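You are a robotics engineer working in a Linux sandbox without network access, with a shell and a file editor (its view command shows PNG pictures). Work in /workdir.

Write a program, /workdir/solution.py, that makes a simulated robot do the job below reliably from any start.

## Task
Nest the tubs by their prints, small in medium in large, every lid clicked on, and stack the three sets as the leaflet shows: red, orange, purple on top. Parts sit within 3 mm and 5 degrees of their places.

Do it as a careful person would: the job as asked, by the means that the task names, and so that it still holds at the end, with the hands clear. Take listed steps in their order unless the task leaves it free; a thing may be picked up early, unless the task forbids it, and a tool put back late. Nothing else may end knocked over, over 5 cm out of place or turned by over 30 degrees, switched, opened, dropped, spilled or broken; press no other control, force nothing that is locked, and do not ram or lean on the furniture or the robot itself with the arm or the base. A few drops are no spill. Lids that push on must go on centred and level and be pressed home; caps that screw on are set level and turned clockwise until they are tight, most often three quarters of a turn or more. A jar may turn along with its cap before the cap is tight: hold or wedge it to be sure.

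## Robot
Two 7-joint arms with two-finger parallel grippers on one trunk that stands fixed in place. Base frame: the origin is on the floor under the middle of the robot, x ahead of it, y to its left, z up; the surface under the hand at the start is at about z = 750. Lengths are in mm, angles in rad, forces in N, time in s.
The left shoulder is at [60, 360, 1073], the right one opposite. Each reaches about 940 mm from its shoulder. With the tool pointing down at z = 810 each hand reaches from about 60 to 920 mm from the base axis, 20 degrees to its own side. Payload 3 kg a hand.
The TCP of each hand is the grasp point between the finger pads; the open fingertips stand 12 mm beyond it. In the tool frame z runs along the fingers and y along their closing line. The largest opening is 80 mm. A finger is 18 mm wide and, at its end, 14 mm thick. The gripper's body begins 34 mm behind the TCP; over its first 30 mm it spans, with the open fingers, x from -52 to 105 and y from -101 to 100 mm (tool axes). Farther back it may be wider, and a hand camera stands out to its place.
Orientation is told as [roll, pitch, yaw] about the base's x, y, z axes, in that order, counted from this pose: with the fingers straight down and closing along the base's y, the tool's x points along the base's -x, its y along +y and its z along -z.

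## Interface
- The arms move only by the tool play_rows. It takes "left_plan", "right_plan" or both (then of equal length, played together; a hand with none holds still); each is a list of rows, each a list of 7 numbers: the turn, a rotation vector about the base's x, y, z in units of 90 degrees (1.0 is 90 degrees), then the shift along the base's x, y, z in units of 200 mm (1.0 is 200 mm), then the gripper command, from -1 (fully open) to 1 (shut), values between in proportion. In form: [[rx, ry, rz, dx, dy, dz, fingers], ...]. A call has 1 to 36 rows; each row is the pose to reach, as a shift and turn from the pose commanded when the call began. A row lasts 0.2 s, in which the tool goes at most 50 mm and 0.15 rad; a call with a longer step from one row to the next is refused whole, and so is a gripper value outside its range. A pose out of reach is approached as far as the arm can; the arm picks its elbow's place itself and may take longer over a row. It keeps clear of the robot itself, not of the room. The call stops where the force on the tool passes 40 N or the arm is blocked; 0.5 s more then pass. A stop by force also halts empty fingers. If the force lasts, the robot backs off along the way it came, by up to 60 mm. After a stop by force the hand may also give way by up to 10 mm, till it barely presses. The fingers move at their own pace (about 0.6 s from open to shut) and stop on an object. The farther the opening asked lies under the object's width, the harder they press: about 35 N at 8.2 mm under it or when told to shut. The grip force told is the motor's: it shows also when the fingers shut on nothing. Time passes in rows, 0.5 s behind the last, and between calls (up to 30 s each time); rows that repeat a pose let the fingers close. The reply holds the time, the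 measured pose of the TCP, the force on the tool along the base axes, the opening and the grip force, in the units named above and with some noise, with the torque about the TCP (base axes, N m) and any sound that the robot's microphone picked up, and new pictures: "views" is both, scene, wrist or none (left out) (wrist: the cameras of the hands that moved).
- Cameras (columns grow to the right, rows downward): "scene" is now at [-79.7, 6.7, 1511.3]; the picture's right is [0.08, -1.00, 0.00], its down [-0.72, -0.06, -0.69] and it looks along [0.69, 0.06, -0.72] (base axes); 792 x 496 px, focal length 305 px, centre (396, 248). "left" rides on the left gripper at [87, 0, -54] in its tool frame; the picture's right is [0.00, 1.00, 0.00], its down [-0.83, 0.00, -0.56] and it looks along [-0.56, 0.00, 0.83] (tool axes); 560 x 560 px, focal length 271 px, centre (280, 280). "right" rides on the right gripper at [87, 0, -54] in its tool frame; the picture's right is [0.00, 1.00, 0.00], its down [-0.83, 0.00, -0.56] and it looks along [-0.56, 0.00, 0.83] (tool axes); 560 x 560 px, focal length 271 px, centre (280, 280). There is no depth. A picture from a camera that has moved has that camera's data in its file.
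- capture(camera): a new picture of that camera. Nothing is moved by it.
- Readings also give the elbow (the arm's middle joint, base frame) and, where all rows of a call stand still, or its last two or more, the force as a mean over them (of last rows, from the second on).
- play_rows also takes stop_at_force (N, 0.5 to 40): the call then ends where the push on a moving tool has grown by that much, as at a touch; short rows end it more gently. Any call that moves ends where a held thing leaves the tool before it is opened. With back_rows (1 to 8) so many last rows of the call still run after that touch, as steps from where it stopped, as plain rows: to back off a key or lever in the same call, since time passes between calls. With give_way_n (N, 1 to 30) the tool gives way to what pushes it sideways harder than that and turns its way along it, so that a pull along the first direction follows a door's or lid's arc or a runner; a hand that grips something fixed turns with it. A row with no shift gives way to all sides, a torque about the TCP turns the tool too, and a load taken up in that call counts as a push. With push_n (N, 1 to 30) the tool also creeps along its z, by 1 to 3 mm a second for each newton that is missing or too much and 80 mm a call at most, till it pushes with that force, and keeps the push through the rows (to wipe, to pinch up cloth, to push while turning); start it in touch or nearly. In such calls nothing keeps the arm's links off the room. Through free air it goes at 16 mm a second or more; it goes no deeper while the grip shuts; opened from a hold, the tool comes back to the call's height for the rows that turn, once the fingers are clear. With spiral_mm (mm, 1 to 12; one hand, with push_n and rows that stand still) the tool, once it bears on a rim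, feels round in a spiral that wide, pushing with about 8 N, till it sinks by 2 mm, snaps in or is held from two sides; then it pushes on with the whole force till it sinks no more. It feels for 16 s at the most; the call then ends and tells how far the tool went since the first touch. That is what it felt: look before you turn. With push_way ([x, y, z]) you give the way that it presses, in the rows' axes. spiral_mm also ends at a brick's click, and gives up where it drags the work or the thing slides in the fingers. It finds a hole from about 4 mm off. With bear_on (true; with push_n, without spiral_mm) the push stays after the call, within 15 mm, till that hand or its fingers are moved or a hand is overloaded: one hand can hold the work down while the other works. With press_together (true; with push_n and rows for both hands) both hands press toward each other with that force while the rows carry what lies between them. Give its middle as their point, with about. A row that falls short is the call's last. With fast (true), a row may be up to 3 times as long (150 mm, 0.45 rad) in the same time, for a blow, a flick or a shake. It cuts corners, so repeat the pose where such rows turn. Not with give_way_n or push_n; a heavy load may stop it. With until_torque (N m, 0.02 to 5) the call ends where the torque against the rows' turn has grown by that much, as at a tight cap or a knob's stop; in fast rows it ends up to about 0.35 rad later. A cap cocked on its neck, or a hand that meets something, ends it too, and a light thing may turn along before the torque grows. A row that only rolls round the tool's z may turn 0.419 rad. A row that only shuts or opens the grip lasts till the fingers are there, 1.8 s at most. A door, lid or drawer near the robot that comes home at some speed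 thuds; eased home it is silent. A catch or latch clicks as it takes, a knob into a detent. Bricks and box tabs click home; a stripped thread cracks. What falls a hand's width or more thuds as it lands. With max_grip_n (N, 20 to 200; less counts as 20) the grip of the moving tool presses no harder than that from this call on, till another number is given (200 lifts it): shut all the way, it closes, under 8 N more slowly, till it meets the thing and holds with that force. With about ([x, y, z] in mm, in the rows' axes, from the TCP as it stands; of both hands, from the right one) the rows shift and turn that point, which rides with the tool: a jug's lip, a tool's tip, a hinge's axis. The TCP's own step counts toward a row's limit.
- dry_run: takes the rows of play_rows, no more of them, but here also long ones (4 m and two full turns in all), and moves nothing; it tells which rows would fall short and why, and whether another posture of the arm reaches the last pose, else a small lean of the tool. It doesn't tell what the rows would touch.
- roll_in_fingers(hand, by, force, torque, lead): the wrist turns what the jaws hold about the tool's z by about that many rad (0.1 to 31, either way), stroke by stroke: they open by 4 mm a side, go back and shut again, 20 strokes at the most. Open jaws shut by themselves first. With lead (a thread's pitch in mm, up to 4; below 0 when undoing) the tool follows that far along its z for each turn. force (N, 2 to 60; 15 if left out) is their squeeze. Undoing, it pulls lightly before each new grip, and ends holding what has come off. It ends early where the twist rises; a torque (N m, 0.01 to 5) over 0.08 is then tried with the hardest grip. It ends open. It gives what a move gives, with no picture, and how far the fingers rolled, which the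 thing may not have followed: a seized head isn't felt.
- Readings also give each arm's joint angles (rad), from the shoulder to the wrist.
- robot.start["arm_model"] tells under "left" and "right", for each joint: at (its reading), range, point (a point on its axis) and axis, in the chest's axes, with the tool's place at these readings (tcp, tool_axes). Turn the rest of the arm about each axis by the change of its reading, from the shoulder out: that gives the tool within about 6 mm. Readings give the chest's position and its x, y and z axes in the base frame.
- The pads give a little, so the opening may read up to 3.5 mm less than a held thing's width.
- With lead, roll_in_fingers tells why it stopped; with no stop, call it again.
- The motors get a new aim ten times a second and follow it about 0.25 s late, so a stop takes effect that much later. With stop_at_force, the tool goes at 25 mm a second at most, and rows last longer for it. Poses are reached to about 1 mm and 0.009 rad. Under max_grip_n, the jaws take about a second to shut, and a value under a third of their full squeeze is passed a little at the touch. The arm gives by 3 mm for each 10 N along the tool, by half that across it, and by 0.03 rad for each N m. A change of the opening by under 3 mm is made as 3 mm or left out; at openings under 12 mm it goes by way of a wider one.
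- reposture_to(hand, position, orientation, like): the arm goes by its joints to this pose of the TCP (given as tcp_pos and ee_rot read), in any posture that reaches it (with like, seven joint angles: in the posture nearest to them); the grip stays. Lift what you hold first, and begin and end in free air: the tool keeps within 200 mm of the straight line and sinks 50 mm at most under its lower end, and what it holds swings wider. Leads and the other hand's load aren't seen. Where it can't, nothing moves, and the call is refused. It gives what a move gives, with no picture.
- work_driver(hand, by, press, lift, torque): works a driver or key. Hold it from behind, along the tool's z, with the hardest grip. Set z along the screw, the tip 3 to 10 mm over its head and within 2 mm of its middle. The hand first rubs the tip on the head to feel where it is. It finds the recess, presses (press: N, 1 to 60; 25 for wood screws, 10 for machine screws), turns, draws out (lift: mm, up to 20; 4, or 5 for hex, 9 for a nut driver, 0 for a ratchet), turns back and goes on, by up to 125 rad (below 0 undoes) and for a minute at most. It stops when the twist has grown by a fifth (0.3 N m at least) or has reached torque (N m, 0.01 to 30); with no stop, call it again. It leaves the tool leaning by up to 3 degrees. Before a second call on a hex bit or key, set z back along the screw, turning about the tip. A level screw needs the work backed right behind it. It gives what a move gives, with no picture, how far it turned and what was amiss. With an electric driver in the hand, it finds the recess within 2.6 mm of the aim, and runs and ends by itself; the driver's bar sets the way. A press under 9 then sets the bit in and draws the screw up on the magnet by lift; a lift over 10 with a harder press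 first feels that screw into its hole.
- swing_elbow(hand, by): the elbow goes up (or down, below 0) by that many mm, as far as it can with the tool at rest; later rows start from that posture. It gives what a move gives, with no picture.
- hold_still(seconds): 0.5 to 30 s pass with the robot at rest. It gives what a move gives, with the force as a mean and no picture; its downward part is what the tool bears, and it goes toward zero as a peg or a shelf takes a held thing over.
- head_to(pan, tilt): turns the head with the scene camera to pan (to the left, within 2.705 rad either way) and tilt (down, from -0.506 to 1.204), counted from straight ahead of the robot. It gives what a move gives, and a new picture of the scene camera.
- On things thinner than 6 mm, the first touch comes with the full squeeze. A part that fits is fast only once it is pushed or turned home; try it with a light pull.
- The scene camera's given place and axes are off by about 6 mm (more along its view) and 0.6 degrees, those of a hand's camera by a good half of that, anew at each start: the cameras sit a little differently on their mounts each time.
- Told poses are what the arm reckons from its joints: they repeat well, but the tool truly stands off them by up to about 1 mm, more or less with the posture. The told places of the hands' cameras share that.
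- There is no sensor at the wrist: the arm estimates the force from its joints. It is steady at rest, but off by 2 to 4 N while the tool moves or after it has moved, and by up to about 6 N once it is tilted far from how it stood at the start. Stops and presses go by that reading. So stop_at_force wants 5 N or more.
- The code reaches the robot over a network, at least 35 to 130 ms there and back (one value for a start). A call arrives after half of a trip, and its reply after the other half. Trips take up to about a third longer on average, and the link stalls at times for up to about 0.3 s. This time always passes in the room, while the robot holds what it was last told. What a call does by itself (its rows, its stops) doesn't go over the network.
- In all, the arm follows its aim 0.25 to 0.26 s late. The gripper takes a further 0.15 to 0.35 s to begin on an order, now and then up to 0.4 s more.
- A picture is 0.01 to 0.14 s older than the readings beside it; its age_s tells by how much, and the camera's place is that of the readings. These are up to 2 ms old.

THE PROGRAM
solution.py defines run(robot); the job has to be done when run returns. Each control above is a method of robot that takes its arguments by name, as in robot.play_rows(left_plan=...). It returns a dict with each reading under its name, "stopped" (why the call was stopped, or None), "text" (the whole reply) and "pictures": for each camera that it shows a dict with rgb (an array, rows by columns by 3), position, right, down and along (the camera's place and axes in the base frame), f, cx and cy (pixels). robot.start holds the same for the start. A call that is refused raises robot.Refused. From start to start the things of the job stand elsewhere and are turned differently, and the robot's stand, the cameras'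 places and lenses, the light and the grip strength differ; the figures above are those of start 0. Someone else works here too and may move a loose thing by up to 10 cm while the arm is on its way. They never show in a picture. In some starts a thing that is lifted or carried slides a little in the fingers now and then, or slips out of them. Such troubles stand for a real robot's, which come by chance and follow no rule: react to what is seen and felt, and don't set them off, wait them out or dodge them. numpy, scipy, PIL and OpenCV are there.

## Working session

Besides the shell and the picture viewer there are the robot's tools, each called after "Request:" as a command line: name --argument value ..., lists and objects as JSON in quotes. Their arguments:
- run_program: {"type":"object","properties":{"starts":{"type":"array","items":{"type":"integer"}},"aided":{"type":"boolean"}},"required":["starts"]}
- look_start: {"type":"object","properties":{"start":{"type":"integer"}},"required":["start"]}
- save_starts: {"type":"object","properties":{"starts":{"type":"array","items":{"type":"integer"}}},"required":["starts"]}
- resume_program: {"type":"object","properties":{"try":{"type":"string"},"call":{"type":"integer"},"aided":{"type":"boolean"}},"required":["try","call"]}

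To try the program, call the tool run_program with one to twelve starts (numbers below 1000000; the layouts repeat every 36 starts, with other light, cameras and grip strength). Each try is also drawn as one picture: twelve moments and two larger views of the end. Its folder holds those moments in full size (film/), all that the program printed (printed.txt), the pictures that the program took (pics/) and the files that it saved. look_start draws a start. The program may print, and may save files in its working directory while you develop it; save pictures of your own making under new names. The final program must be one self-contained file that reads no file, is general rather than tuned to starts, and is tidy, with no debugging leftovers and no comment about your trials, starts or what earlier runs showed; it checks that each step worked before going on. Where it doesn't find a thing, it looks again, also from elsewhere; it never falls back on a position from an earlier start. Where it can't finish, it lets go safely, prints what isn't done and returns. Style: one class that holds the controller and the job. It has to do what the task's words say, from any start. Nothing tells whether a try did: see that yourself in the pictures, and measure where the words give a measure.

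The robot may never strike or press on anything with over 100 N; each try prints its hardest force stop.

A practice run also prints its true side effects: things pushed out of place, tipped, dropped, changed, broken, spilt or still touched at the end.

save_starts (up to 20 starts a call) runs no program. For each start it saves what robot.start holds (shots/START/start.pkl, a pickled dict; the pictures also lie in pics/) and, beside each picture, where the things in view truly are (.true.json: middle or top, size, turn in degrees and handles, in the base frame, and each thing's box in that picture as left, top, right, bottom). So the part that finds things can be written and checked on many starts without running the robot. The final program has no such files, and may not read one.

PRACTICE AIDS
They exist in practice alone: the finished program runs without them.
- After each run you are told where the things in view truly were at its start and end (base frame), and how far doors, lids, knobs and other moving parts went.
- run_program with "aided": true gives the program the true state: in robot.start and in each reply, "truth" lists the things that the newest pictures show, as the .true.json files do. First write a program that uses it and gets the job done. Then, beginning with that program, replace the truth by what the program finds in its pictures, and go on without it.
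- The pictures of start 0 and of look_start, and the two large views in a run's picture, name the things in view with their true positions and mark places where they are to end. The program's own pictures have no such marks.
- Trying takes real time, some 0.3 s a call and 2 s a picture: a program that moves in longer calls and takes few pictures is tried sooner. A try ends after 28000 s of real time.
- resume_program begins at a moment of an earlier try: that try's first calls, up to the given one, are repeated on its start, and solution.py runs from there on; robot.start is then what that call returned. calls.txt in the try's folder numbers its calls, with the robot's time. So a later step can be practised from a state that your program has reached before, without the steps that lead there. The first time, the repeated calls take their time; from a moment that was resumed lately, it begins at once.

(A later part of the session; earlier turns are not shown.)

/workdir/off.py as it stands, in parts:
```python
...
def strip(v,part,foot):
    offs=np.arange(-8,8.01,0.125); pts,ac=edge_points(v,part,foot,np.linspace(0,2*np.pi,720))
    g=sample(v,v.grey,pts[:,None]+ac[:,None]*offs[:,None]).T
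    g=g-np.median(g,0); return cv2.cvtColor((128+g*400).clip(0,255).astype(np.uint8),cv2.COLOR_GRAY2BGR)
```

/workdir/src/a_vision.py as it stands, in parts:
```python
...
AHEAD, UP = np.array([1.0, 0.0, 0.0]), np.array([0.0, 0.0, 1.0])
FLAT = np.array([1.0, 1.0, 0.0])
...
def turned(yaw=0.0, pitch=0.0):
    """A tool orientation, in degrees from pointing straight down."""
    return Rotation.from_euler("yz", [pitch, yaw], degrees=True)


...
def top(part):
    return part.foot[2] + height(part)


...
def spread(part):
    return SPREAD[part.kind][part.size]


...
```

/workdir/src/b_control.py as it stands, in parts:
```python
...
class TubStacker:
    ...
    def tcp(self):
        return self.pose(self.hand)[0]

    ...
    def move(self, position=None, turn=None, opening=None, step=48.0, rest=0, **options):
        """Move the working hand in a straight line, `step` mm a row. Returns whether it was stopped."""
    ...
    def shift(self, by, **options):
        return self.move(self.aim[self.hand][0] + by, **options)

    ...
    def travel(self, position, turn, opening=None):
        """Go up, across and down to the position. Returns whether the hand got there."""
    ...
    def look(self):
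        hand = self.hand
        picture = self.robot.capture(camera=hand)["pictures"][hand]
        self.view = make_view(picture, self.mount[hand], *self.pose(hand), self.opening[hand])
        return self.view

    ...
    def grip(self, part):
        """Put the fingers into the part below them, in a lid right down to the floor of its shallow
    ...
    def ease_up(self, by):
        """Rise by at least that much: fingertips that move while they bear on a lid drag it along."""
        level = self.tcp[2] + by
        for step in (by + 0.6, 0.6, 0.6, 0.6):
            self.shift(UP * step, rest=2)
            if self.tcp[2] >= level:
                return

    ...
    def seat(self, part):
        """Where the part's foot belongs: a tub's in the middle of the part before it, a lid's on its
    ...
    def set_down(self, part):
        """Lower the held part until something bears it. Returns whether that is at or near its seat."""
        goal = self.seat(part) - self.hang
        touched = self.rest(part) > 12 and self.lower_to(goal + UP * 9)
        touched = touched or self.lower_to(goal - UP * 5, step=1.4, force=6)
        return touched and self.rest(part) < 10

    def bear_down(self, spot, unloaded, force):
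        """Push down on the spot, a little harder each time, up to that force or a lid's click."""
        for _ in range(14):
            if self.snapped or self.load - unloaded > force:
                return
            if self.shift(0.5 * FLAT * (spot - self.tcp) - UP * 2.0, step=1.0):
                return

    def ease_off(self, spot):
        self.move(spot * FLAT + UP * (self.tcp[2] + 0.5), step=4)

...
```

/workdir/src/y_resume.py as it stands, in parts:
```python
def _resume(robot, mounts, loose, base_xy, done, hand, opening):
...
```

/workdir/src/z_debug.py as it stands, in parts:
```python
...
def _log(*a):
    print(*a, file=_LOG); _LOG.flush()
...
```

View /workdir/runs/025_start59/film.png

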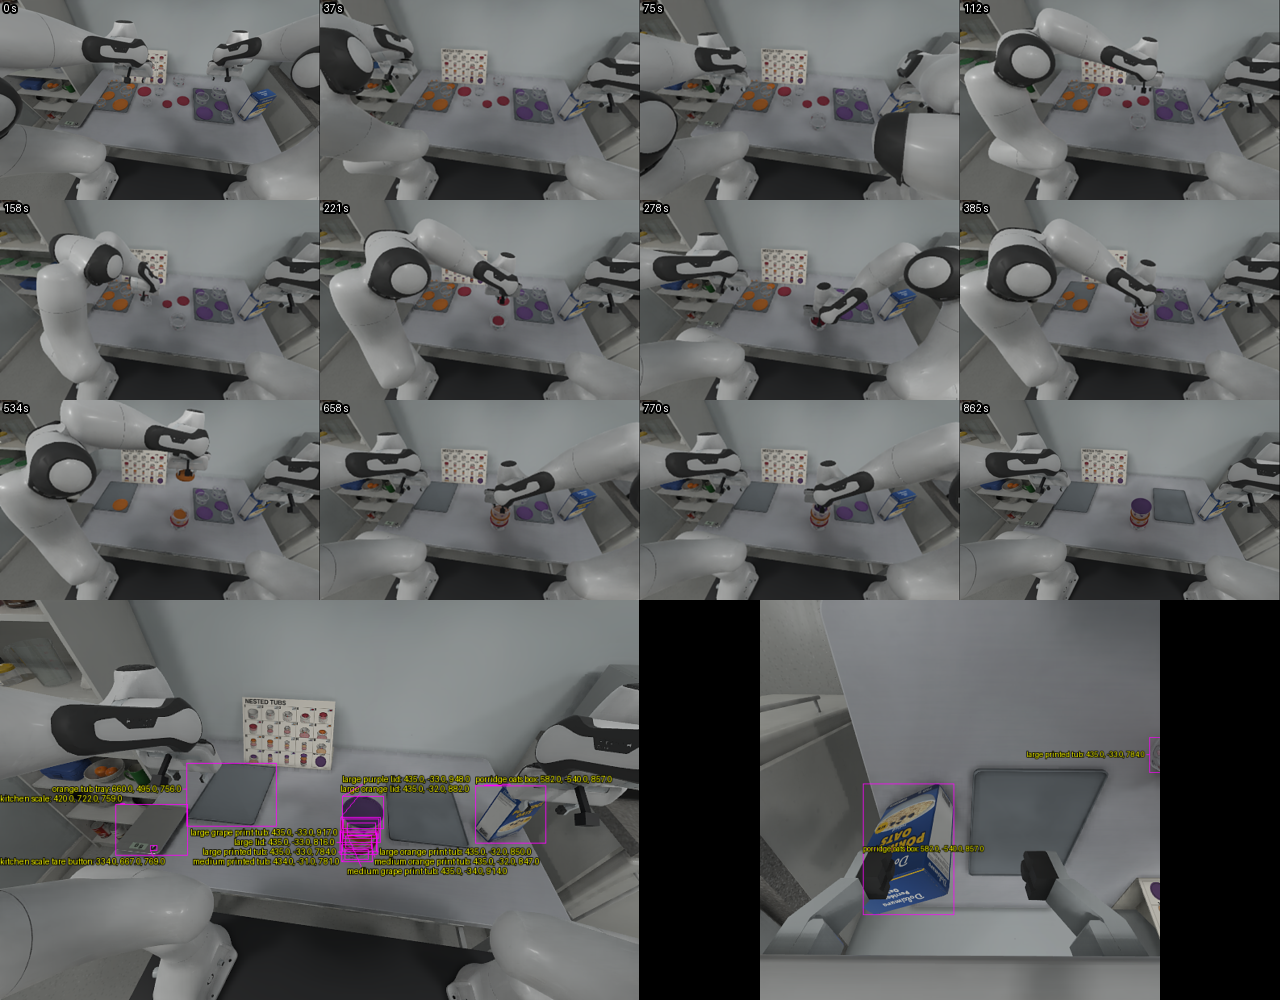

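```bash
cd /workdir && awk '/^add medium red lid/,/^add medium orange tub/' runs/025_start59/log.txt | cut -c1-260 | grep -v "fit \|grasp_turn" | sed -n 20,175p
```

```text
bring medium red lid
find_stack large red tub 
  #206 t=262 r [667.8, -64.0, 1053.5] [0.002, -0.002, -0.946] F[0.7, 0.1, -0.8] w55.1 0.0 q[0.02 0.46 0.53]  
  #207 t=264 r [511.9, -29.8, 1052.8] [-0.002, -0.004, 0.004] F[0.6, 2.2, 0.7] w55.1 0.0 q[-0.08  0.07  0.73]  
  #208 capture pic57
  find_stack => 
  #209 t=265 r [431.5, -29.8, 1052.8] [-0.002, -0.001, 0.0] F[1.3, 0.3, 0.9] w55.1 0.2 q[-0.09 -0.18  0.79]  
       TRUTH rLt(433,-29,784|68 t0 y24) rMt(433,-29,781|56 t0 y-90) rSt(433,-30,778|44 t0 y-87) rSl(433,-30,798|9 t0 y-86) rMl(432,-29,1040|10 t0 y-36)
  #210 t=267 r [431.8, -29.8, 846.7] [-0.002, 0.0, 0.0] F[0.9, 1.3, -0.3] w55.1 0.1 q[0.02 0.34 0.66]  
       TRUTH rLt(433,-29,784|68 t0 y24) rMt(433,-29,781|56 t0 y-90) rSt(433,-30,778|44 t0 y-87) rSl(433,-30,798|9 t0 y-86) rMl(432,-29,834|10 t0 y-36)
still_held
  #211 capture pic58
  still_held => True
     hang [ -0.6  -0.  -17.3]
set_down medium red lid
  #212 t=268 r [432.1, -29.5, 827.5] [-0.002, 0.0, 0.0] F[1.2, 0.9, 0.3] w55.1 0.1 q[0.06 0.39 0.61]  
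       TRUTH rLt(433,-29,784|68 t0 y24) rMt(433,-29,781|56 t0 y-90) rSt(433,-30,778|44 t0 y-87) rSl(433,-30,798|9 t0 y-86) rMl(432,-29,815|10 t0 y-36)
  #213 t=271 r [432.6, -29.0, 820.2] [-0.002, -0.001, 0.0] F[0.4, 0.8, 0.9] w55.1 0.0 q[0.08 0.41 0.59]  stopped in row 9 (right hand): the force on the tool changed by as muc
       TRUTH rLt(433,-29,784|68 t0 y24) rMt(433,-29,781|56 t0 y-90) rSt(433,-30,778|44 t0 y-87) rSl(433,-30,798|9 t0 y-86) rMl(433,-29,808|10 t0 y-36)
  set_down => True
     landed [-0.29  0.57  1.38]
make_fast medium red lid
press_on medium red lid
  #214 t=272 r [432.9, -28.8, 820.1] [-0.002, -0.001, 0.0] F[1.0, 1.1, 2.8] w55.1 0.0 q[0.08 0.41 0.59]  
  #215 t=273 r [432.8, -29.3, 819.2] [0.0, -0.003, 0.0] F[1.2, 0.4, 8.9] w55.1 0.0 q[0.08 0.41 0.58]   heard: snap
       TRUTH rLt(433,-29,784|68 t0 y24) rMt(433,-29,781|56 t0 y-90) rSt(433,-30,778|44 t0 y-87) rSl(433,-30,798|9 t0 y-86) rMl(433,-29,807|9 t0 y-36)
  #216 t=274 r [432.6, -29.5, 819.7] [-0.002, 0.0, 0.0] F[1.5, 2.1, -0.8] w55.1 0.1 q[0.08 0.41 0.59]  
       TRUTH rLt(433,-29,784|68 t0 y24) rMt(432,-29,781|56 t0 y-90) rSt(433,-30,778|44 t0 y-87) rSl(433,-30,798|10 t0 y-86) rMl(432,-29,807|10 t0 y-36)
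  press_on => None
centre medium red lid
  #217 t=275 r [432.4, -29.7, 825.3] [-0.002, -0.001, 0.0] F[1.0, 2.0, -2.7] w55.1 0.0 q[0.07 0.39 0.6 ]  
       TRUTH rLt(433,-29,784|68 t0 y24) rMt(432,-29,787|56 t0 y-90) rSt(433,-30,784|44 t0 y-87) rSl(433,-30,804|10 t0 y-86) rMl(432,-29,813|10 t0 y-36)
  #218 t=276 r [432.4, -29.6, 825.2] [-0.002, -0.001, 0.0] F[1.0, 1.9, -2.5] w55.1 0.1 q[0.07 0.39 0.6 ]  
set_down medium red lid
  #219 t=278 r [433.1, -29.4, 819.2] [-0.002, -0.001, 0.0] F[1.5, 1.8, 1.4] w55.1 0.0 q[0.08 0.41 0.58]  stopped in row 7 (right hand): the force on the tool changed by as muc
       TRUTH rLt(433,-29,784|68 t0 y24) rMt(433,-29,781|56 t0 y-90) rSt(433,-30,778|44 t0 y-87) rSl(433,-30,798|9 t0 y-86) rMl(433,-29,807|9 t0 y-36)
  set_down => True
     landed [ 0.4  -0.09  0.38]
  centre => True
  make_fast => True
     landed [ 0.4  -0.09  0.38]
  bring => True
leave medium red lid
  #220 t=279 r [432.9, -29.4, 820.8] [-0.002, -0.001, 0.0] F[0.3, 1.0, -0.8] w55.1 0.0 q[0.08 0.41 0.59]  
       TRUTH rLt(433,-29,784|68 t0 y24) rMt(433,-29,783|56 t0 y-90) rSt(433,-30,780|44 t0 y-87) rSl(433,-30,799|9 t0 y-86) rMl(433,-29,808|10 t0 y-36)
  #221 t=280 r [432.9, -29.3, 820.8] [-0.002, -0.001, 0.0] F[0.2, 1.2, -0.2] w47.9 0.0 q[0.08 0.41 0.59]  
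       TRUTH rLt(433,-29,784|68 t0 y24) rMt(433,-29,781|56 t0 y-90) rSt(433,-31,778|44 t0 y-87) rSl(433,-31,798|9 t0 y-86) rMl(433,-29,807|9 t0 y-36)
  #222 t=281 r [433.1, -29.4, 843.2] [-0.002, -0.001, 0.0] F[1.7, 1.1, -0.5] w47.9 0.0 q[0.04 0.35 0.64]  
  leave => None
true_up medium red lid
inspect medium red lid
find_stack large red tub 
  #223 t=282 r [432.5, -29.4, 957.8] [0.0, -0.001, 0.0] F[2.6, 2.3, -0.1] w47.9 0.1 q[-0.09  0.02  0.81]  
  #224 t=283 r [487.1, -29.4, 958.1] [-0.004, 0.0, 0.002] F[-0.2, 0.2, 0.3] w47.9 0.0 q[-0.09  0.17  0.76]  
  #225 capture pic59
  find_stack => 
  inspect => True
SUM medium red lid right seen rest 0.4 clicked to seat [ 0.17 -0.15  0.  ] to base [ 0.17 -0.15] base z 750.3 t 283.2
  true_up => True
  add => None
add large red lid
pick large red lid
  #226 t=284 r [487.4, -30.1, 1060.5] [-0.002, -0.001, 0.0] F[0.5, 0.6, -0.7] w47.9 0.1 q[-0.11 -0.02  0.77]  
  #227 t=287 r [398.3, -449.9, 1060.2] [0.004, -0.004, 0.002] F[0.7, 2.4, 1.2] w47.9 0.2 q[-0.38 -0.62  0.11]  
  #228 t=290 l [742.8, 276.1, 1060.2] [0.007, -0.006, 1.259] F[0.7, -0.3, 1.6] w60.2 0.1 q[ 0.36  0.47 -0.3 ]  
  #229 t=292 l [742.6, 274.6, 872.0] [0.007, -0.006, 1.259] F[0.7, -1.1, 1.1] w60.2 0.1 q[ 0.36  0.68 -0.28]  
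  #230 capture pic60
  #231 t=293 l [740.0, 276.8, 803.0] [0.007, -0.004, 1.259] F[0.3, -1.1, 1.6] w60.2 0.0 q[ 0.34  0.8  -0.25]  
  #232 t=295 l [740.0, 277.6, 780.3] [0.007, -0.004, 1.259] F[0.3, -1.2, 0.9] w60.2 0.0 q[ 0.33  0.84 -0.24]  
  #233 capture pic61
  #234 t=296 l [739.8, 277.5, 771.4] [0.007, -0.004, 1.259] F[1.3, 0.2, 1.1] w60.2 0.1 q[ 0.33  0.86 -0.24]  
  #235 t=298 l [740.7, 277.2, 767.9] [0.0, -0.003, 1.258] F[1.4, -1.2, 1.3] w60.2 0.1 q[ 0.33  0.87 -0.23]  stopped in row 7 (left hand): the force on the tool changed by as much
  #236 t=299 l [740.7, 277.2, 768.0] [0.0, -0.003, 1.258] F[1.4, -1.4, 1.5] w75.5 0.0 q[ 0.33  0.87 -0.23]  
  #237 t=301 l [739.7, 277.1, 795.7] [0.001, -0.003, 1.258] F[1.1, -0.3, 0.1] w75.5 0.1 q[ 0.34  0.81 -0.25]  
still_held
  #238 capture pic62
  still_held => True
     hang [ -0.6  -0.  -17.3]
  pick => None
bring large red lid
find_stack large red tub 
  #239 t=303 l [740.2, 276.9, 1052.0] [0.001, -0.003, 1.258] F[0.8, -1.8, 0.9] w75.5 0.1 q[ 0.38  0.46 -0.32]  
  #240 t=306 l [512.4, -29.2, 1052.7] [0.0, 0.003, 0.0] F[1.1, -0.5, -0.1] w75.5 0.1 q[0.68 0.16 0.03]  
  #241 capture pic63
  find_stack => 
  #242 t=308 l [431.6, -29.3, 1053.0] [0.005, 0.0, 0.0] F[0.3, -0.9, 1.1] w75.5 0.1 q[ 0.73 -0.01  0.08]  
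       TRUTH rLt(433,-29,784|68 t0 y24) rMt(433,-29,781|56 t0 y-90) rSt(433,-31,778|44 t0 y-87) rSl(433,-31,798|9 t0 y-86) rMl(433,-29,807|9 t0 y-36) rLl(432,-29,1040|11 t0 y-161)
  #243 t=310 l [432.1, -29.3, 847.7] [0.007, 0.002, 0.0] F[0.0, -0.7, 1.5] w75.5 0.0 q[0.77 0.34 0.04]  
       TRUTH rLt(433,-29,784|68 t0 y24) rMt(433,-29,781|56 t0 y-90) rSt(433,-31,778|44 t0 y-87) rSl(433,-31,798|9 t0 y-86) rMl(433,-29,807|9 t0 y-36) rLl(432,-29,834|11 t0 y-161)
still_held
  #244 capture pic64
  still_held => True
     hang [ -0.6  -0.  -17.3]
set_down large red lid
  #245 t=311 l [432.3, -29.5, 837.7] [0.007, 0.002, 0.0] F[0.4, -1.1, 0.7] w75.5 0.0 q[0.77 0.37 0.04]  
       TRUTH rLt(433,-29,784|68 t0 y24) rMt(433,-29,781|56 t0 y-90) rSt(433,-31,778|44 t0 y-87) rSl(433,-31,798|9 t0 y-86) rMl(433,-29,807|9 t0 y-36) rLl(432,-29,824|11 t0 y-161)
  #246 t=313 l [432.3, -30.1, 832.7] [0.002, 0.0, 0.0] F[1.6, -0.7, 1.2] w75.5 0.0 q[0.77 0.38 0.04]  stopped in row 7 (left hand): the force on the tool changed by as much
       TRUTH rLt(432,-29,784|68 t0 y24) rMt(433,-30,781|56 t0 y-90) rSt(433,-31,778|44 t0 y-87) rSl(433,-31,798|9 t0 y-86) rMl(433,-30,807|9 t0 y-36) rLl(432,-29,820|9 t0 y-161)
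  set_down => True
     landed [-0.52 -0.49  4.22]
make_fast large red lid
press_on large red lid
  #247 t=314 l [432.4, -30.3, 832.6] [0.002, 0.0, 0.0] F[0.9, 0.3, 5.7] w75.5 0.0 q[0.77 0.38 0.04]  
       TRUTH rLt(432,-29,784|68 t0 y24) rMt(433,-30,781|56 t0 y-90) rSt(433,-31,778|44 t0 y-87) rSl(433,-31,798|9 t0 y-86) rMl(433,-30,807|9 t0 y-36) rLl(433,-30,819|9 t0 y-161)
  #248 t=315 l [432.6, -30.4, 832.4] [0.0, -0.001, 0.0] F[0.1, 0.0, 9.6] w75.5 0.0 q[0.77 0.38 0.04]  
       TRUTH rLt(433,-30,784|68 t0 y24) rMt(433,-30,781|56 t0 y-90) rSt(433,-31,778|44 t0 y-87) rSl(433,-31,798|9 t0 y-86) rMl(433,-30,807|9 t0 y-36) rLl(433,-30,819|9 t0 y-161)
  #249 t=316 l [432.8, -30.5, 832.3] [0.0, -0.004, 0.0] F[1.1, 0.8, 13.2] w75.5 0.1 q[0.77 0.38 0.04]  
       TRUTH rLt(433,-30,784|68 t0 y24) rMt(433,-30,781|56 t0 y-90) rSt(434,-31,778|44 t0 y-87) rSl(434,-31,797|9 t0 y-86) rMl(433,-30,807|9 t0 y-36) rLl(433,-30,819|9 t0 y-161)
  #250 t=318 l [432.5, -30.2, 828.4] [0.0, -0.002, 0.0] F[0.2, -1.1, 9.3] w75.5 0.0 q[0.77 0.39 0.04]   heard: snap
       TRUTH rLt(433,-30,784|68 t0 y24) rMt(433,-30,781|56 t0 y-90) rSt(434,-31,778|44 t0 y-87) rSl(434,-31,798|9 t0 y-86) rMl(433,-30,807|9 t0 y-36) rLl(433,-30,816|9 t0 y-161)
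  #251 t=319 l [432.6, -30.0, 828.6] [0.0, 0.0, 0.0] F[1.6, -1.5, 1.5] w75.5 0.0 q[0.77 0.39 0.04]  
       TRUTH rLt(433,-29,784|68 t0 y24) rMt(433,-30,781|56 t0 y-90) rSt(434,-31,778|44 t0 y-87) rSl(434,-31,798|9 t0 y-86) rMl(433,-30,807|9 t0 y-36) rLl(433,-29,816|10 t0 y-161)
  press_on => None
  make_fast => True
     landed [-308.46 -307.31    0.12]
  bring => True
leave large red lid
  #252 t=320 l [432.4, -30.1, 830.3] [0.004, 0.0, 0.0] F[1.1, -1.1, 0.4] w75.5 0.1 q[0.77 0.39 0.04]  
       TRUTH rLt(433,-29,786|69 t0 y24) rMt(433,-30,783|57 t0 y-90) rSt(434,-31,780|45 t0 y-87) rSl(434,-31,799|10 t0 y-86) rMl(433,-30,808|10 t0 y-36) rLl(433,-29,817|10 t0 y-161)
  #253 t=321 l [432.5, -30.1, 830.3] [0.004, 0.0, 0.0] F[1.4, -0.8, 1.1] w68.3 0.0 q[0.77 0.39 0.04]  
       TRUTH rLt(434,-31,784|68 t0 y27) rMt(433,-30,781|56 t0 y-89) rSt(434,-33,778|44 t0 y-86) rSl(434,-33,798|9 t0 y-86) rMl(433,-30,807|9 t0 y-35) rLl(434,-31,816|9 t0 y-158)
  #254 t=322 l [432.4, -29.7, 853.3] [0.002, 0.0, 0.0] F[1.7, -1.2, 0.5] w68.3 0.2 q[0.76 0.33 0.04]  
  leave => None
true_up large red lid
inspect large red lid
  #255 t=323 l [431.9, -29.3, 961.1] [0.004, 0.0, 0.0] F[1.6, -1.7, 0.8] w68.3 0.1 q[0.75 0.12 0.06]  
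  #256 t=324 l [487.5, -29.6, 960.8] [0.004, 0.002, 0.0] F[0.2, -1.2, 0.6] w68.3 0.0 q[0.71 0.22 0.03]  
  #257 capture pic65
  inspect => True
SUM large red lid left seen rest 0.1 clicked to seat [0. 0. 0.] to base [ 1.71 -2.73] base z 750.4 t 324.2
  true_up => True
  add => None
add large orange tub
pick large orange tub
  #258 t=328 l [772.7, 560.2, 961.5] [0.004, 0.002, 0.941] F[0.6, -2.2, 1.6] w63.6 0.1 q[-0.02  0.75 -0.37]  
  #259 t=329 l [772.4, 560.0, 930.3] [0.005, 0.0, 0.939] F[1.3, -1.3, 0.8] w63.6 0.1 q[-0.02  0.78 -0.36]  
  #260 capture pic66
  #261 t=330 l [766.0, 560.8, 866.2] [0.003, -0.002, 0.941] F[1.9, -0.3, 1.3] w63.6 0.0 q[-0.03  0.85 -0.34]  
  #262 t=331 l [765.5, 560.5, 843.7] [0.005, 0.0, 0.939] F[0.6, -0.5, 1.1] w63.6 0.1 q[-0.03  0.88 -0.33]  
  #263 capture pic67
  #264 t=333 l [766.9, 560.6, 818.8] [0.004, -0.002, 0.939] F[1.6, -0.3, 1.1] w63.6 0.1 q[-0.04  0.93 -0.31]  
  #265 t=334 l [766.1, 560.3, 818.3] [0.004, -0.002, 0.939] F[1.0, -2.1, 0.5] w78.5 0.1 q[-0.04  0.93 -0.31]  
  #266 capture pic68
  #267 t=336 l [766.2, 560.5, 846.4] [0.004, -0.002, 0.939] F[1.8, -0.5, 1.5] w78.5 0.0 q[-0.04  0.88 -0.33]  
still_held
  #268 capture pic69
     likeness large orange tub 0.67
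  still_held => True
     hang [ -0.6   -0.   -64.75]
  pick => None
bring large orange tub
find_stack large red lid 
  #269 t=338 l [766.6, 560.3, 1054.5] [0.005, 0.0, 0.939] F[1.2, -0.5, -0.7] w78.5 0.1 q[-0.04  0.67 -0.36]  
  #270 t=342 l [514.5, -31.4, 1055.9] [0.006, 0.002, 0.002] F[1.0, -1.0, 1.5] w78.5 0.1 q[0.62 0.17 0.09]  
  #271 capture pic70
  find_stack => 
```

```bash
cd /workdir && ls -la --time-style=full-iso runs/025_start*/ | grep -E "log.txt|solution.py|film.png|runs"; cat src/y_resume.py; cat src/x_exp3.py; cat src/x_stress.py; sed -n 245,256p runs/025_start59/calls.txt | cut -c1-200
```

```text
runs/025_start37/:
-rw-r--r--  1 agent agent 1268382 1970-01-01 00:00:00.000000000 +0000 film.png
-rw-r--r--  1 agent agent  159382 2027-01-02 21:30:48.861232575 +0000 log.txt
-rw-r--r--  1 agent agent   48350 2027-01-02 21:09:01.786419291 +0000 solution.py
runs/025_start50/:
-rw-r--r--  1 agent agent 1307439 1970-01-01 00:00:00.000000000 +0000 film.png
-rw-r--r--  1 agent agent  160861 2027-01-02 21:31:53.005235281 +0000 log.txt
-rw-r--r--  1 agent agent   48350 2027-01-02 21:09:01.725705357 +0000 solution.py
runs/025_start59/:
-rw-r--r--  1 agent agent 1258377 1970-01-01 00:00:00.000000000 +0000 film.png
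-rw-r--r--  1 agent agent  170526 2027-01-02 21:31:07.186208190 +0000 log.txt
-rw-r--r--  1 agent agent   48350 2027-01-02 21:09:01.898800151 +0000 solution.py

def _resume(robot, mounts, loose, base_xy, done, hand, opening):
    global _SPY
    _SPY = _Spy(robot)
    r0 = _SPY.hold_still(seconds=0.5) if False else robot.hold_still(seconds=0.5)
    j = TubStacker(_SPY); j.reading = r0
    j.aim = {h: j.pose(h) for h in SIDES}
    _SPY.start = {"left_joint angles": [0.106, -0.03, 0.042, 2.217, 0.002, 0.956, 0.148], "right_joint angles": [0.34, -0.101, 0.091, 2.306, 0.01, 0.935, 0.424]}
    j.mount = {h: np.array(m) for h, m in mounts.items()}
    j.hand = hand; j.opening[hand] = opening
    for p, (n, xy) in zip(j.steps, loose):
        p.foot = np.array([*xy, 752.5])
    j.loose = list(j.steps)
    corners = [hull_points(part, part.foot)[:, :2] for part in j.loose]
    j.area = ConvexHull(np.vstack(corners + list(SHOULDERS.values()))).equations
    for p in j.steps[:done]:
        p.clicked = p.kind == "lid"
        p.foot = j.seat(p) if j.stack else np.array([*base_xy, TABLE])
        j.loose.remove(p); j.stack.append(p)
    return j
_M020 = {"left": [0.0025487032521021562, 0.005523790819268015, -0.007831410995533342, 6.780815887864882, -3.2688431092230714, -5.376131393738526],
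         "right": [0.002692808660862562, -0.0011291370105936949, 0.006156542947929712, -4.211633103636997, -0.8571952526687134, -0.5366976603984065]}
_L020 = [('large red tub', [892.0, 79.0]), ('medium red tub', [721.0, 231.0]), ('small red tub', [582.0, 321.0]), ('small red lid', [602.0, 162.0]), ('medium red lid', [658.0, 33.0]), ('large red lid', [729.0, 375.0]), ('large orange tub', [769.0, 656.0]), ('medium orange tub', [685.0, 514.0]), ('small orange tub', [539.0, 673.0]), ('small orange lid', [788.0, 513.0]), ('medium orange lid', [646.0, 664.0]), ('large orange lid', [560.0, 527.0]), ('large purple tub', [740.0, -238.0]), ('medium purple tub', [653.0, -104.0]), ('small purple tub', [508.0, -262.0]), ('small purple lid', [756.0, -99.0]), ('medium purple lid', [615.0, -250.0]), ('large purple lid', [528.0, -121.0])]

def run(robot):
    try:
        j = _resume(robot, _M020, _L020, (407, 75), 6, "left", 64.4)
        tub = j.steps[6]
        j.pick(tub); rest = j.bring(tub)
        def rel():
            T = {t["name"]: t for t in j.reading["truth"]}
            return T["large orange print tub"]["yaw"] - T["large lid"]["yaw"]
        def again(want):
            j.shift(UP * 7, step=3)
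            yaw = j.aim[j.hand][1].as_euler("xyz", degrees=True)[2] + want - rel()
            j.move(j.seat(tub) * FLAT + UP * j.aim[j.hand][0][2], turned(yaw), step=3)
            r = j.set_down(tub); _log("RESULT want", want, "rel", rel(), "rest", r)
            return yaw
        for want in (36, 33, 30, 27, 22.5, 18, 15, 9, 0):
            again(want)
        for want, force in ((9, 8), (27, 8), (13, 12), (23, 5)):
            yaw = again(want); z0 = j.tcp; un = j.load
            for _ in range(6):
                if j.load - un > force - 1.5: break
                j.shift(-UP * 1.5, step=1.0)
            for d in (8, -8, 8, 0):
                j.move(turn=turned(yaw + d)); _log("RESULT   wiggle", d, "rel", rel(), j.tcp[2] - z0[2], j.load - un)
            j.move(z0 * FLAT + UP * (j.tcp[2] + 0.5), step=4); _log("RESULT  unloaded", rel(), j.tcp[2] - z0[2])
            j.move(opening=spread(tub) - 10, rest=1); j.shift(UP * 22, step=8)
            tub.foot = j.seat(tub)
            j.inspect(tub, False)
            j.travel(tub.foot * FLAT + UP * (top(tub) + 25), turned(), spread(tub) - 14)
            j.grip(tub)
    except Exception:
        traceback.print_exc(file=sys.stdout)

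_tu = TubStacker.true_up
def _stress(self, part):
    ok = _tu(self, part)
    if ok and part.kind == "lid" and part.size == "medium":
        rng = np.random.default_rng(len(self.stack))
        for _ in range(4):
            part.foot = part.foot + FLAT * rng.normal(0, 0.6, 3)
            self.set_again(part); self.inspect(part)
        ok = _tu(self, part)
    return ok
TubStacker.true_up = _stress
245 311.1 s play_rows
246 313.1 s play_rows
247 314.1 s play_rows
248 315.3 s play_rows
249 316.5 s play_rows
250 317.6 s play_rows
251 318.6 s play_rows
252 319.7 s play_rows
253 320.9 s play_rows
254 322.1 s play_rows
255 323.2 s play_rows
256 324.2 s play_rows
```

```bash
cd /workdir && cat > drift.py <<'EOF'
import re,sys,numpy as np,collections
acc=collections.defaultdict(list)
for run in sys.argv[1:]:
    step=''; part=''; prev={}; seg={}
    P={}
    def rel(P,c):
        if all(c+k in P for k in ('Lt','Mt','St')) and abs(P[c+'St'][2]-P[c+'Mt'][2])<6 and abs(P[c+'Mt'][2]-P[c+'Lt'][2])<6:
            S,M,L=(np.array(P[c+k][:2]) for k in ('St','Mt','Lt')); return np.r_[S-M,M-L]
    cur=None
    for l in open(run+'/log.txt'):
        m=re.match(r'^(add|press_on|centre|leave|twist_in|set_down|set_again|true_up) ?(.*)',l)
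        if m:
            if m[1]=='add': part=m[2].strip()
            if cur:
                for c in 'rop':
                    a,b=rel(cur[2],c),rel(P,c)
                    if a is not None and b is not None:
                        sz,col,kind=cur[1].split()
                        acc[(cur[0],sz,kind,'same' if col[0]==c else 'lower')].append(b-a)
            cur=(m[1],part,dict(P))
        if 'TRUTH' in l:
            P={m[0]:tuple(map(int,m[1:])) for m in re.findall(r'(\w{3})\((-?\d+),(-?\d+),(-?\d+)\|(\d+) t(\d+)',l)}
for k in sorted(acc,key=lambda k:(k[3],k[2],k[1],k[0])):
    d=np.array(acc[k]); print(k,len(d),'rms S-M %.2f M-L %.2f'%(np.sqrt((d[:,:2]**2).sum(1).mean()),np.sqrt((d[:,2:]**2).sum(1).mean())),'max %.1f %.1f'%(np.hypot(d[:,0],d[:,1]).max(),np.hypot(d[:,2],d[:,3]).max()))
EOF
python3 drift.py runs/024_start22 runs/025_start*
```

```text
('add', 'large', 'lid', 'lower') 12 rms S-M 0.00 M-L 0.00 max 0.0 0.0
('leave', 'large', 'lid', 'lower') 12 rms S-M 0.76 M-L 0.58 max 1.4 1.0
('press_on', 'large', 'lid', 'lower') 12 rms S-M 0.76 M-L 0.65 max 1.4 1.0
('set_down', 'large', 'lid', 'lower') 12 rms S-M 0.41 M-L 0.29 max 1.0 1.0
('true_up', 'large', 'lid', 'lower') 4 rms S-M 0.00 M-L 0.00 max 0.0 0.0
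('add', 'medium', 'lid', 'lower') 12 rms S-M 0.00 M-L 0.00 max 0.0 0.0
('centre', 'medium', 'lid', 'lower') 30 rms S-M 0.41 M-L 0.26 max 1.0 1.0
('leave', 'medium', 'lid', 'lower') 30 rms S-M 0.18 M-L 0.18 max 1.0 1.0
('press_on', 'medium', 'lid', 'lower') 12 rms S-M 0.50 M-L 0.65 max 1.0 1.4
('set_again', 'medium', 'lid', 'lower') 18 rms S-M 0.33 M-L 0.33 max 1.0 1.0
('set_down', 'medium', 'lid', 'lower') 57 rms S-M 0.51 M-L 0.42 max 1.4 1.0
('true_up', 'medium', 'lid', 'lower') 15 rms S-M 0.00 M-L 0.00 max 0.0 0.0
('add', 'small', 'lid', 'lower') 12 rms S-M 0.00 M-L 0.00 max 0.0 0.0
('centre', 'small', 'lid', 'lower') 22 rms S-M 0.00 M-L 0.00 max 0.0 0.0
('leave', 'small', 'lid', 'lower') 22 rms S-M 0.00 M-L 0.00 max 0.0 0.0
('press_on', 'small', 'lid', 'lower') 12 rms S-M 0.41 M-L 0.65 max 1.0 1.0
('set_again', 'small', 'lid', 'lower') 10 rms S-M 0.32 M-L 0.00 max 1.0 0.0
('set_down', 'small', 'lid', 'lower') 50 rms S-M 0.24 M-L 0.20 max 1.0 1.0
('true_up', 'small', 'lid', 'lower') 12 rms S-M 0.00 M-L 0.00 max 0.0 0.0
('add', 'large', 'tub', 'lower') 12 rms S-M 0.00 M-L 0.00 max 0.0 0.0
('leave', 'large', 'tub', 'lower') 12 rms S-M 0.65 M-L 0.87 max 1.0 2.2
('set_down', 'large', 'tub', 'lower') 12 rms S-M 0.82 M-L 0.76 max 1.4 1.4
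('true_up', 'large', 'tub', 'lower') 12 rms S-M 0.00 M-L 0.00 max 0.0 0.0
('twist_in', 'large', 'tub', 'lower') 12 rms S-M 0.65 M-L 0.76 max 1.4 1.4
('add', 'medium', 'tub', 'lower') 12 rms S-M 0.00 M-L 0.00 max 0.0 0.0
('leave', 'medium', 'tub', 'lower') 12 rms S-M 0.00 M-L 0.00 max 0.0 0.0
('set_down', 'medium', 'tub', 'lower') 12 rms S-M 0.41 M-L 0.50 max 1.0 1.0
('true_up', 'medium', 'tub', 'lower') 12 rms S-M 0.00 M-L 0.00 max 0.0 0.0
('add', 'small', 'tub', 'lower') 12 rms S-M 0.00 M-L 0.00 max 0.0 0.0
('leave', 'small', 'tub', 'lower') 12 rms S-M 0.00 M-L 0.00 max 0.0 0.0
('set_down', 'small', 'tub', 'lower') 12 rms S-M 0.00 M-L 0.00 max 0.0 0.0
('true_up', 'small', 'tub', 'lower') 12 rms S-M 0.00 M-L 0.00 max 0.0 0.0
('add', 'large', 'lid', 'same') 12 rms S-M 0.00 M-L 0.00 max 0.0 0.0
('leave', 'large', 'lid', 'same') 12 rms S-M 0.87 M-L 1.00 max 2.0 2.2
('press_on', 'large', 'lid', 'same') 12 rms S-M 0.65 M-L 0.96 max 1.0 1.4
('set_down', 'large', 'lid', 'same') 12 rms S-M 0.65 M-L 0.71 max 1.0 1.4
('true_up', 'large', 'lid', 'same') 8 rms S-M 0.00 M-L 0.00 max 0.0 0.0
('add', 'medium', 'lid', 'same') 12 rms S-M 0.00 M-L 0.00 max 0.0 0.0
('centre', 'medium', 'lid', 'same') 29 rms S-M 0.69 M-L 1.38 max 1.4 2.2
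('leave', 'medium', 'lid', 'same') 29 rms S-M 0.87 M-L 1.10 max 1.4 4.1
('press_on', 'medium', 'lid', 'same') 12 rms S-M 0.87 M-L 1.00 max 1.4 2.2
('set_again', 'medium', 'lid', 'same') 17 rms S-M 0.54 M-L 0.84 max 1.4 1.4
('set_down', 'medium', 'lid', 'same') 55 rms S-M 0.84 M-L 1.02 max 1.4 2.2
('true_up', 'medium', 'lid', 'same') 15 rms S-M 0.00 M-L 0.00 max 0.0 0.0
('add', 'small', 'lid', 'same') 12 rms S-M 0.00 M-L 0.00 max 0.0 0.0
('centre', 'small', 'lid', 'same') 21 rms S-M 1.27 M-L 0.31 max 2.2 1.0
('leave', 'small', 'lid', 'same') 21 rms S-M 0.98 M-L 0.00 max 1.4 0.0
('press_on', 'small', 'lid', 'same') 12 rms S-M 1.32 M-L 0.58 max 2.2 1.0
('set_again', 'small', 'lid', 'same') 9 rms S-M 0.67 M-L 0.33 max 1.0 1.0
('set_down', 'small', 'lid', 'same') 48 rms S-M 0.97 M-L 0.48 max 2.0 1.4
('true_up', 'small', 'lid', 'same') 12 rms S-M 0.00 M-L 0.00 max 0.0 0.0
('leave', 'small', 'tub', 'same') 12 rms S-M 0.41 M-L 0.00 max 1.0 0.0
('true_up', 'small', 'tub', 'same') 12 rms S-M 0.00 M-L 0.00 max 0.0 0.0
```

```bash
cd /workdir && cat > mkres.py <<'EOF'
import re,sys
run=sys.argv[1]; M={}; L=None
for l in open(run+'/log.txt'):
    m=re.match(r'\s+mount (\w+) (\[.*\])',l)
    if m: M[m[1]]=eval(m[2])
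    if l.startswith("[('large red tub'"): L=l.strip()
print('_M =',M); print('_L =',L)
EOF
cat > src/x_exp5.py <<'EOF'

def run(robot):
    try:
        j = _resume(robot, _M, _L, (434, -31), 6, "left", 68.3)
        lid = j.steps[5]
        j.look()
        def state():
            T = {t["name"]: t for t in j.reading["truth"]}
            try:
                return np.array([T[n]["centre"][:2] for n in ("large printed tub", "medium printed tub", "small printed tub")]), T["large printed tub"]["yaw"]
            except KeyError:
                return np.zeros((3, 2)), 0
        def rise(by):
            level = j.tcp[2] + by
            for _ in range(8):
                j.shift(UP * 0.4, rest=2)
                if j.tcp[2] >= level: return
        def A(): j.ease_up(1.2); z = j.tcp[2]; j.move(opening=spread(lid) - 5, rest=1); return z
        def B(): rise(0.4); z = j.tcp[2]; j.move(opening=spread(lid) - 5, rest=1); return z
        def C(): z = j.tcp[2]; j.move(opening=spread(lid) - 2.2, rest=2); j.shift(UP * 2, rest=1); j.move(opening=spread(lid) - 6, rest=1); return z
        def D(): rise(0.3); z = j.tcp[2]; j.move(opening=spread(lid) - 2.2, rest=2); j.shift(UP * 2, rest=1); j.move(opening=spread(lid) - 6, rest=1); return z
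        for k in range(9):
            for f in (A, B, C, D):
                s, _ = state()
                lid.foot = np.array([*s[0], lid.foot[2]]) + np.array([0.6, 0, 0])
                j.travel(lid.foot * FLAT + UP * (top(lid) + 20), turned(), spread(lid) - 8)
                lid.clicked = False
                j.grip(lid); lid.clicked = True
                spot, un = j.tcp, j.load
                j.snapped = False
                j.bear_down(spot, un, 7); j.ease_off(spot)
                (a, ya), z0, load = state(), j.tcp[2], j.load - un
                z = f()
                j.shift(UP * 10, step=8)
                b, yb = state(); d = b - a
                _log("RESULT", f.__name__, "load %.1f lift %.1f" % (load, z - z0), "L", d[0], "yaw", yb - ya, "M-L", d[1] - d[0], "S-M", d[2] - d[1], "now", b[1] - b[0], b[2] - b[1])
    except Exception:
        traceback.print_exc(file=sys.stdout)
EOF
(cat src/a_vision.py src/b_control.py src/z_debug.py src/y_resume.py; python3 mkres.py runs/025_start59; cat src/x_exp5.py) > solution.py; python3 -m py_compile solution.py
```

```text
(no output)
```

Request:
resume_program --try "025_start59" --call 257 --aided true

```text
start 59: the program ran to its end; ended at 811 s after 400 calls; force stops 0; side effects: none; picture: runs/026_start59/film.png
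truly, at the start (base frame, mm): large printed tub middle [890.0, -17.0, 784.0], turned 25.0 degrees; medium printed tub middle [731.0, 139.0, 778.0], turned -90.0 degrees; small printed tub middle [594.0, 221.0, 772.0], turned -87.0 degrees; large orange print tub middle [766.0, 561.0, 789.0], turned -90.0 degrees; medium orange print tub middle [681.0, 419.0, 783.0], turned -90.0 degrees; small orange print tub middle [535.0, 579.0, 777.0], turned -90.0 degrees; large grape print tub middle [766.0, -351.0, 789.0], turned -90.0 degrees; medium grape print tub middle [681.0, -209.0, 783.0], turned -90.0 degrees; small grape print tub middle [535.0, -369.0, 777.0], turned -90.0 degrees; large lid middle [740.0, 278.0, 755.0], turned -89.0 degrees; medium lid middle [667.0, -64.0, 755.0], turned -90.0 degrees; small lid middle [615.0, 62.0, 755.0], turned -87.0 degrees; large orange lid middle [556.0, 433.0, 760.0], turned -90.0 degrees; medium orange lid middle [642.0, 569.0, 760.0], turned -90.0 degrees; small orange lid middle [784.0, 417.0, 760.0], turned -90.0 degrees; large purple lid middle [556.0, -223.0, 760.0], turned -90.0 degrees
truly, at the end (base frame, mm): large printed tub middle [433.0, 3.0, 784.0], turned 27.0 degrees; medium printed tub middle [434.0, 2.0, 781.0], turned -93.0 degrees; large orange print tub middle [766.0, 561.0, 789.0], turned -90.0 degrees; medium orange print tub middle [681.0, 419.0, 783.0], turned -90.0 degrees; small orange print tub middle [535.0, 579.0, 777.0], turned -90.0 degrees; large grape print tub middle [766.0, -351.0, 789.0], turned -90.0 degrees; medium grape print tub middle [681.0, -209.0, 783.0], turned -90.0 degrees; small grape print tub middle [535.0, -369.0, 777.0], turned -90.0 degrees; large lid middle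 [433.0, 3.0, 816.0], turned -159.0 degrees; large orange lid middle [556.0, 433.0, 760.0], turned -90.0 degrees; medium orange lid middle [642.0, 569.0, 760.0], turned -90.0 degrees; small orange lid middle [784.0, 417.0, 760.0], turned -90.0 degrees; large purple lid middle [556.0, -223.0, 760.0], turned -90.0 degrees; medium purple lid middle [642.0, -359.0, 760.0], turned -90.0 degrees; small purple lid middle [784.0, -207.0, 760.0], turned -90.0 degrees; porridge oats box middle [582.0, -540.0, 857.0], turned -63.0 degrees
```

```bash
cd /workdir; grep RESULT runs/026_start59/log.txt | sort -s -k2,2; cat runs/026_start59/printed.txt | tail
```

```text
RESULT A load 0.9 lift 1.7 L [0. 0.] yaw 0.0 M-L [1. 1.] S-M [-1. -1.] now [0. 1.] [ 0. -3.]
RESULT A load -0.5 lift 1.6 L [1. 1.] yaw 0.0 M-L [-1. -1.] S-M [0. 1.] now [-1. -2.] [ 0. -2.]
RESULT A load 0.2 lift 1.8 L [0. 0.] yaw 0.0 M-L [0. 1.] S-M [-1.  1.] now [0. 0.] [-1. -3.]
RESULT A load 0.7 lift 1.3 L [0. 0.] yaw 0.0 M-L [1. 0.] S-M [-1.  0.] now [ 0. -2.] [-1. -3.]
RESULT A load 0.5 lift 1.7 L [0. 1.] yaw 0.0 M-L [0. 0.] S-M [-1.  0.] now [ 0. -1.] [-1. -4.]
RESULT A load 0.6 lift 1.7 L [0. 1.] yaw 0.0 M-L [0. 0.] S-M [0. 0.] now [0. 2.] [ 0. -2.]
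RESULT A load -0.2 lift 1.7 L [0. 0.] yaw -1.0 M-L [0. 0.] S-M [0. 1.] now [0. 1.] [0. 0.]
RESULT A load 0.2 lift 2.0 L [0. 0.] yaw 0.0 M-L [ 0. -1.] S-M [0. 0.] now [-1. -2.] [ 0. -1.]
RESULT A load 0.4 lift 2.1 L [0. 0.] yaw 1.0 M-L [1. 0.] S-M [-1.  2.] now [1. 0.] [-1. -2.]
RESULT B load -0.9 lift 0.6 L [0. 0.] yaw -1.0 M-L [1. 0.] S-M [-1.  0.] now [0. 1.] [ 0. -3.]
RESULT B load -0.2 lift 0.5 L [0. 0.] yaw 0.0 M-L [0. 0.] S-M [ 0. -1.] now [0. 0.] [ 0. -4.]
RESULT B load 0.4 lift 0.8 L [0. 0.] yaw 0.0 M-L [0. 0.] S-M [0. 0.] now [-1.  0.] [ 0. -4.]
RESULT B load 0.6 lift 0.8 L [0. 1.] yaw 0.0 M-L [ 0. -1.] S-M [0. 0.] now [-1. -2.] [ 0. -4.]
RESULT B load 0.3 lift 0.8 L [0. 0.] yaw 0.0 M-L [0. 0.] S-M [0. 0.] now [ 0. -2.] [ 0. -4.]
RESULT B load 0.2 lift 0.6 L [0. 0.] yaw 0.0 M-L [ 0. -1.] S-M [0. 1.] now [0. 1.] [ 0. -1.]
RESULT B load -0.5 lift 0.8 L [0. 0.] yaw 0.0 M-L [0. 0.] S-M [0. 0.] now [-1. -2.] [0. 0.]
RESULT B load -0.6 lift 1.1 L [-1.  1.] yaw 1.0 M-L [1. 0.] S-M [ 0. -1.] now [ 1. -1.] [-1. -3.]
RESULT B load 0.5 lift 0.6 L [0. 0.] yaw 0.0 M-L [0. 0.] S-M [0. 0.] now [0. 0.] [-1. -2.]
RESULT C load 0.1 lift 0.0 L [0. 1.] yaw 0.0 M-L [0. 0.] S-M [ 0. -1.] now [-1.  1.] [ 0. -3.]
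RESULT C load 0.1 lift 0.0 L [ 0. -1.] yaw 0.0 M-L [0. 1.] S-M [0. 0.] now [0. 0.] [ 0. -4.]
RESULT C load 0.0 lift 0.0 L [0. 0.] yaw 0.0 M-L [0. 0.] S-M [0. 1.] now [ 0. -1.] [ 0. -3.]
RESULT C load 0.4 lift 0.0 L [0. 0.] yaw 0.0 M-L [0. 0.] S-M [0. 0.] now [ 0. -1.] [-1. -4.]
RESULT C load -0.6 lift 0.0 L [0. 0.] yaw 0.0 M-L [0. 0.] S-M [0. 0.] now [ 0. -2.] [ 0. -4.]
RESULT C load 0.0 lift 0.0 L [ 0. -1.] yaw 0.0 M-L [0. 1.] S-M [0. 0.] now [0. 1.] [ 0. -1.]
RESULT C load 0.9 lift 0.0 L [0. 1.] yaw 0.0 M-L [0. 0.] S-M [0. 0.] now [ 0. -2.] [-1.  0.]
RESULT C load 0.2 lift 0.0 L [ 0. -1.] yaw 0.0 M-L [0. 1.] S-M [0. 0.] now [0. 0.] [-1. -3.]
RESULT C load 0.7 lift 0.0 L [ 0. -1.] yaw 0.0 M-L [0. 1.] S-M [0. 0.] now [0. 0.] [-1. -2.]
RESULT D load 0.2 lift 0.8 L [1. 0.] yaw 0.0 M-L [-1.  0.] S-M [0. 0.] now [-1. -1.] [ 0. -2.]
RESULT D load 1.0 lift 0.9 L [0. 0.] yaw 0.0 M-L [0. 0.] S-M [0. 1.] now [0. 0.] [ 0. -4.]
RESULT D load 0.1 lift 1.1 L [-1.  0.] yaw -1.0 M-L [1. 1.] S-M [ 0. -1.] now [ 0. -1.] [ 0. -4.]
RESULT D load 0.2 lift 0.8 L [0. 0.] yaw 0.0 M-L [0. 1.] S-M [0. 0.] now [ 0. -1.] [-1. -4.]
RESULT D load -1.0 lift 0.8 L [0. 0.] yaw 0.0 M-L [0. 0.] S-M [ 0. -1.] now [0. 0.] [-1. -5.]
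RESULT D load 0.5 lift 0.8 L [0. 0.] yaw 0.0 M-L [0. 0.] S-M [0. 0.] now [0. 1.] [ 0. -2.]
RESULT D load 0.1 lift 0.4 L [0. 0.] yaw 0.0 M-L [1. 0.] S-M [-1.  0.] now [ 0. -2.] [-1.  0.]
RESULT D load 0.3 lift 0.8 L [0. 0.] yaw 0.0 M-L [0. 0.] S-M [ 0. -1.] now [1. 0.] [-1. -4.]
RESULT D load 0.5 lift 0.4 L [0. 0.] yaw 0.0 M-L [0. 0.] S-M [0. 0.] now [ 1. -1.] [-1. -2.]
```

```bash
cd /workdir && cat > src/x_exp6.py <<'EOF'

def run(robot):
    try:
        j = _resume(robot, _M, _L, (433, -29), 5, "right", 47.9)
        lid = j.steps[4]
        j.look()
        def state():
            T = {t["name"]: t for t in j.reading["truth"]}
            try:
                return np.array([T[n]["centre"][:2] for n in ("large printed tub", "medium printed tub", "small printed tub")]), T["medium printed tub"]["yaw"]
            except KeyError:
                return np.zeros((3, 2)), 0
        def rise(by):
            level = j.tcp[2] + by
            for _ in range(8):
                j.shift(UP * 0.4, rest=2)
                if j.tcp[2] >= level: return
        def soft(): z = j.tcp[2]; j.move(opening=spread(lid) - 2.2, rest=2); j.shift(UP * 2, rest=1); j.move(opening=spread(lid) - 6, rest=1); return z
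        def A(): j.ease_up(1.2); z = j.tcp[2]; j.move(opening=spread(lid) - 5, rest=1); return z
        def C(): j.shift(UP * 0.5, rest=2); return soft()
        def D(): rise(0.25); return soft()
        def E(): return soft()
        for k in range(10):
            for f in (C, D, E, A)[:4 if k % 2 else 3]:
                s, _ = state()
                lid.foot = np.array([*s[1], lid.foot[2]]) + np.array([0.6, -0.5, 0])
                j.travel(lid.foot * FLAT + UP * (top(lid) + 20), turned(), spread(lid) - 8)
                j.grip(lid)
                s1, _ = state()
                spot, un = j.tcp, j.load
                j.snapped = False
                j.bear_down(spot, un, 12); j.ease_off(spot)
                s2, _ = state()
                j.shift(UP * 6, step=3)
                un = j.load
                j.move((j.seat(lid) - j.hang) * FLAT + UP * j.aim[j.hand][0][2], step=3)
                j.set_down(lid)
                (a, ya), z0, load = state(), j.tcp[2], j.load - un
                z = f()
                j.held = None
                j.shift(UP * 10, step=8)
                b, yb = state(); d = b - a
                sm = lambda q: q[2] - q[1]
                _log("RESULT", f.__name__, "load %.1f lift %.1f" % (load, z - z0), "M", d[1], "yaw", yb - ya, "S-M", d[2] - d[1], "| S-M", sm(s), sm(s1), sm(s2), sm(a), sm(b), "M-L", b[1] - b[0])
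    except Exception:
        traceback.print_exc(file=sys.stdout)
EOF
(cat src/a_vision.py src/b_control.py src/z_debug.py src/y_resume.py; python3 mkres.py runs/025_start59; cat src/x_exp6.py) > solution.py; python3 -m py_compile solution.py
```

```text
(no output)
```

Request:
resume_program --try "025_start59" --call 225 --aided true

```text
start 59: the program ran to its end; ended at 1037 s after 633 calls; force stops 0; side effects: none; picture: runs/027_start59/film.png
truly, at the start (base frame, mm): large printed tub middle [890.0, -17.0, 784.0], turned 25.0 degrees; medium printed tub middle [731.0, 139.0, 778.0], turned -90.0 degrees; small printed tub middle [594.0, 221.0, 772.0], turned -87.0 degrees; large orange print tub middle [766.0, 561.0, 789.0], turned -90.0 degrees; medium orange print tub middle [681.0, 419.0, 783.0], turned -90.0 degrees; small orange print tub middle [535.0, 579.0, 777.0], turned -90.0 degrees; large grape print tub middle [766.0, -351.0, 789.0], turned -90.0 degrees; medium grape print tub middle [681.0, -209.0, 783.0], turned -90.0 degrees; small grape print tub middle [535.0, -369.0, 777.0], turned -90.0 degrees; large lid middle [740.0, 278.0, 755.0], turned -89.0 degrees; medium lid middle [667.0, -64.0, 755.0], turned -90.0 degrees; small lid middle [615.0, 62.0, 755.0], turned -87.0 degrees; large orange lid middle [556.0, 433.0, 760.0], turned -90.0 degrees; medium orange lid middle [642.0, 569.0, 760.0], turned -90.0 degrees; small orange lid middle [784.0, 417.0, 760.0], turned -90.0 degrees; large purple lid middle [556.0, -223.0, 760.0], turned -90.0 degrees
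truly, at the end (base frame, mm): large printed tub middle [435.0, -28.0, 784.0], turned 24.0 degrees; medium printed tub middle [434.0, -29.0, 781.0], turned -90.0 degrees; small printed tub middle [432.0, -26.0, 778.0], turned -86.0 degrees; large orange print tub middle [766.0, 561.0, 789.0], turned -90.0 degrees; medium orange print tub middle [681.0, 419.0, 783.0], turned -90.0 degrees; small orange print tub middle [535.0, 579.0, 777.0], turned -90.0 degrees; large grape print tub middle [766.0, -351.0, 789.0], turned -90.0 degrees; medium grape print tub middle [681.0, -209.0, 783.0], turned -90.0 degrees; small grape print tub middle [535.0, -369.0, 777.0], turned -90.0 degrees; large lid middle [740.0, 278.0, 755.0], turned -89.0 degrees; medium lid middle [434.0, -29.0, 807.0], turned -36.0 degrees; small lid middle [432.0, -26.0, 798.0], turned -85.0 degrees; large orange lid middle [556.0, 433.0, 760.0], turned -90.0 degrees; medium orange lid middle [642.0, 569.0, 760.0], turned -90.0 degrees; small orange lid middle [784.0, 417.0, 760.0], turned -90.0 degrees; large purple lid middle [556.0, -223.0, 760.0], turned -90.0 degrees
```

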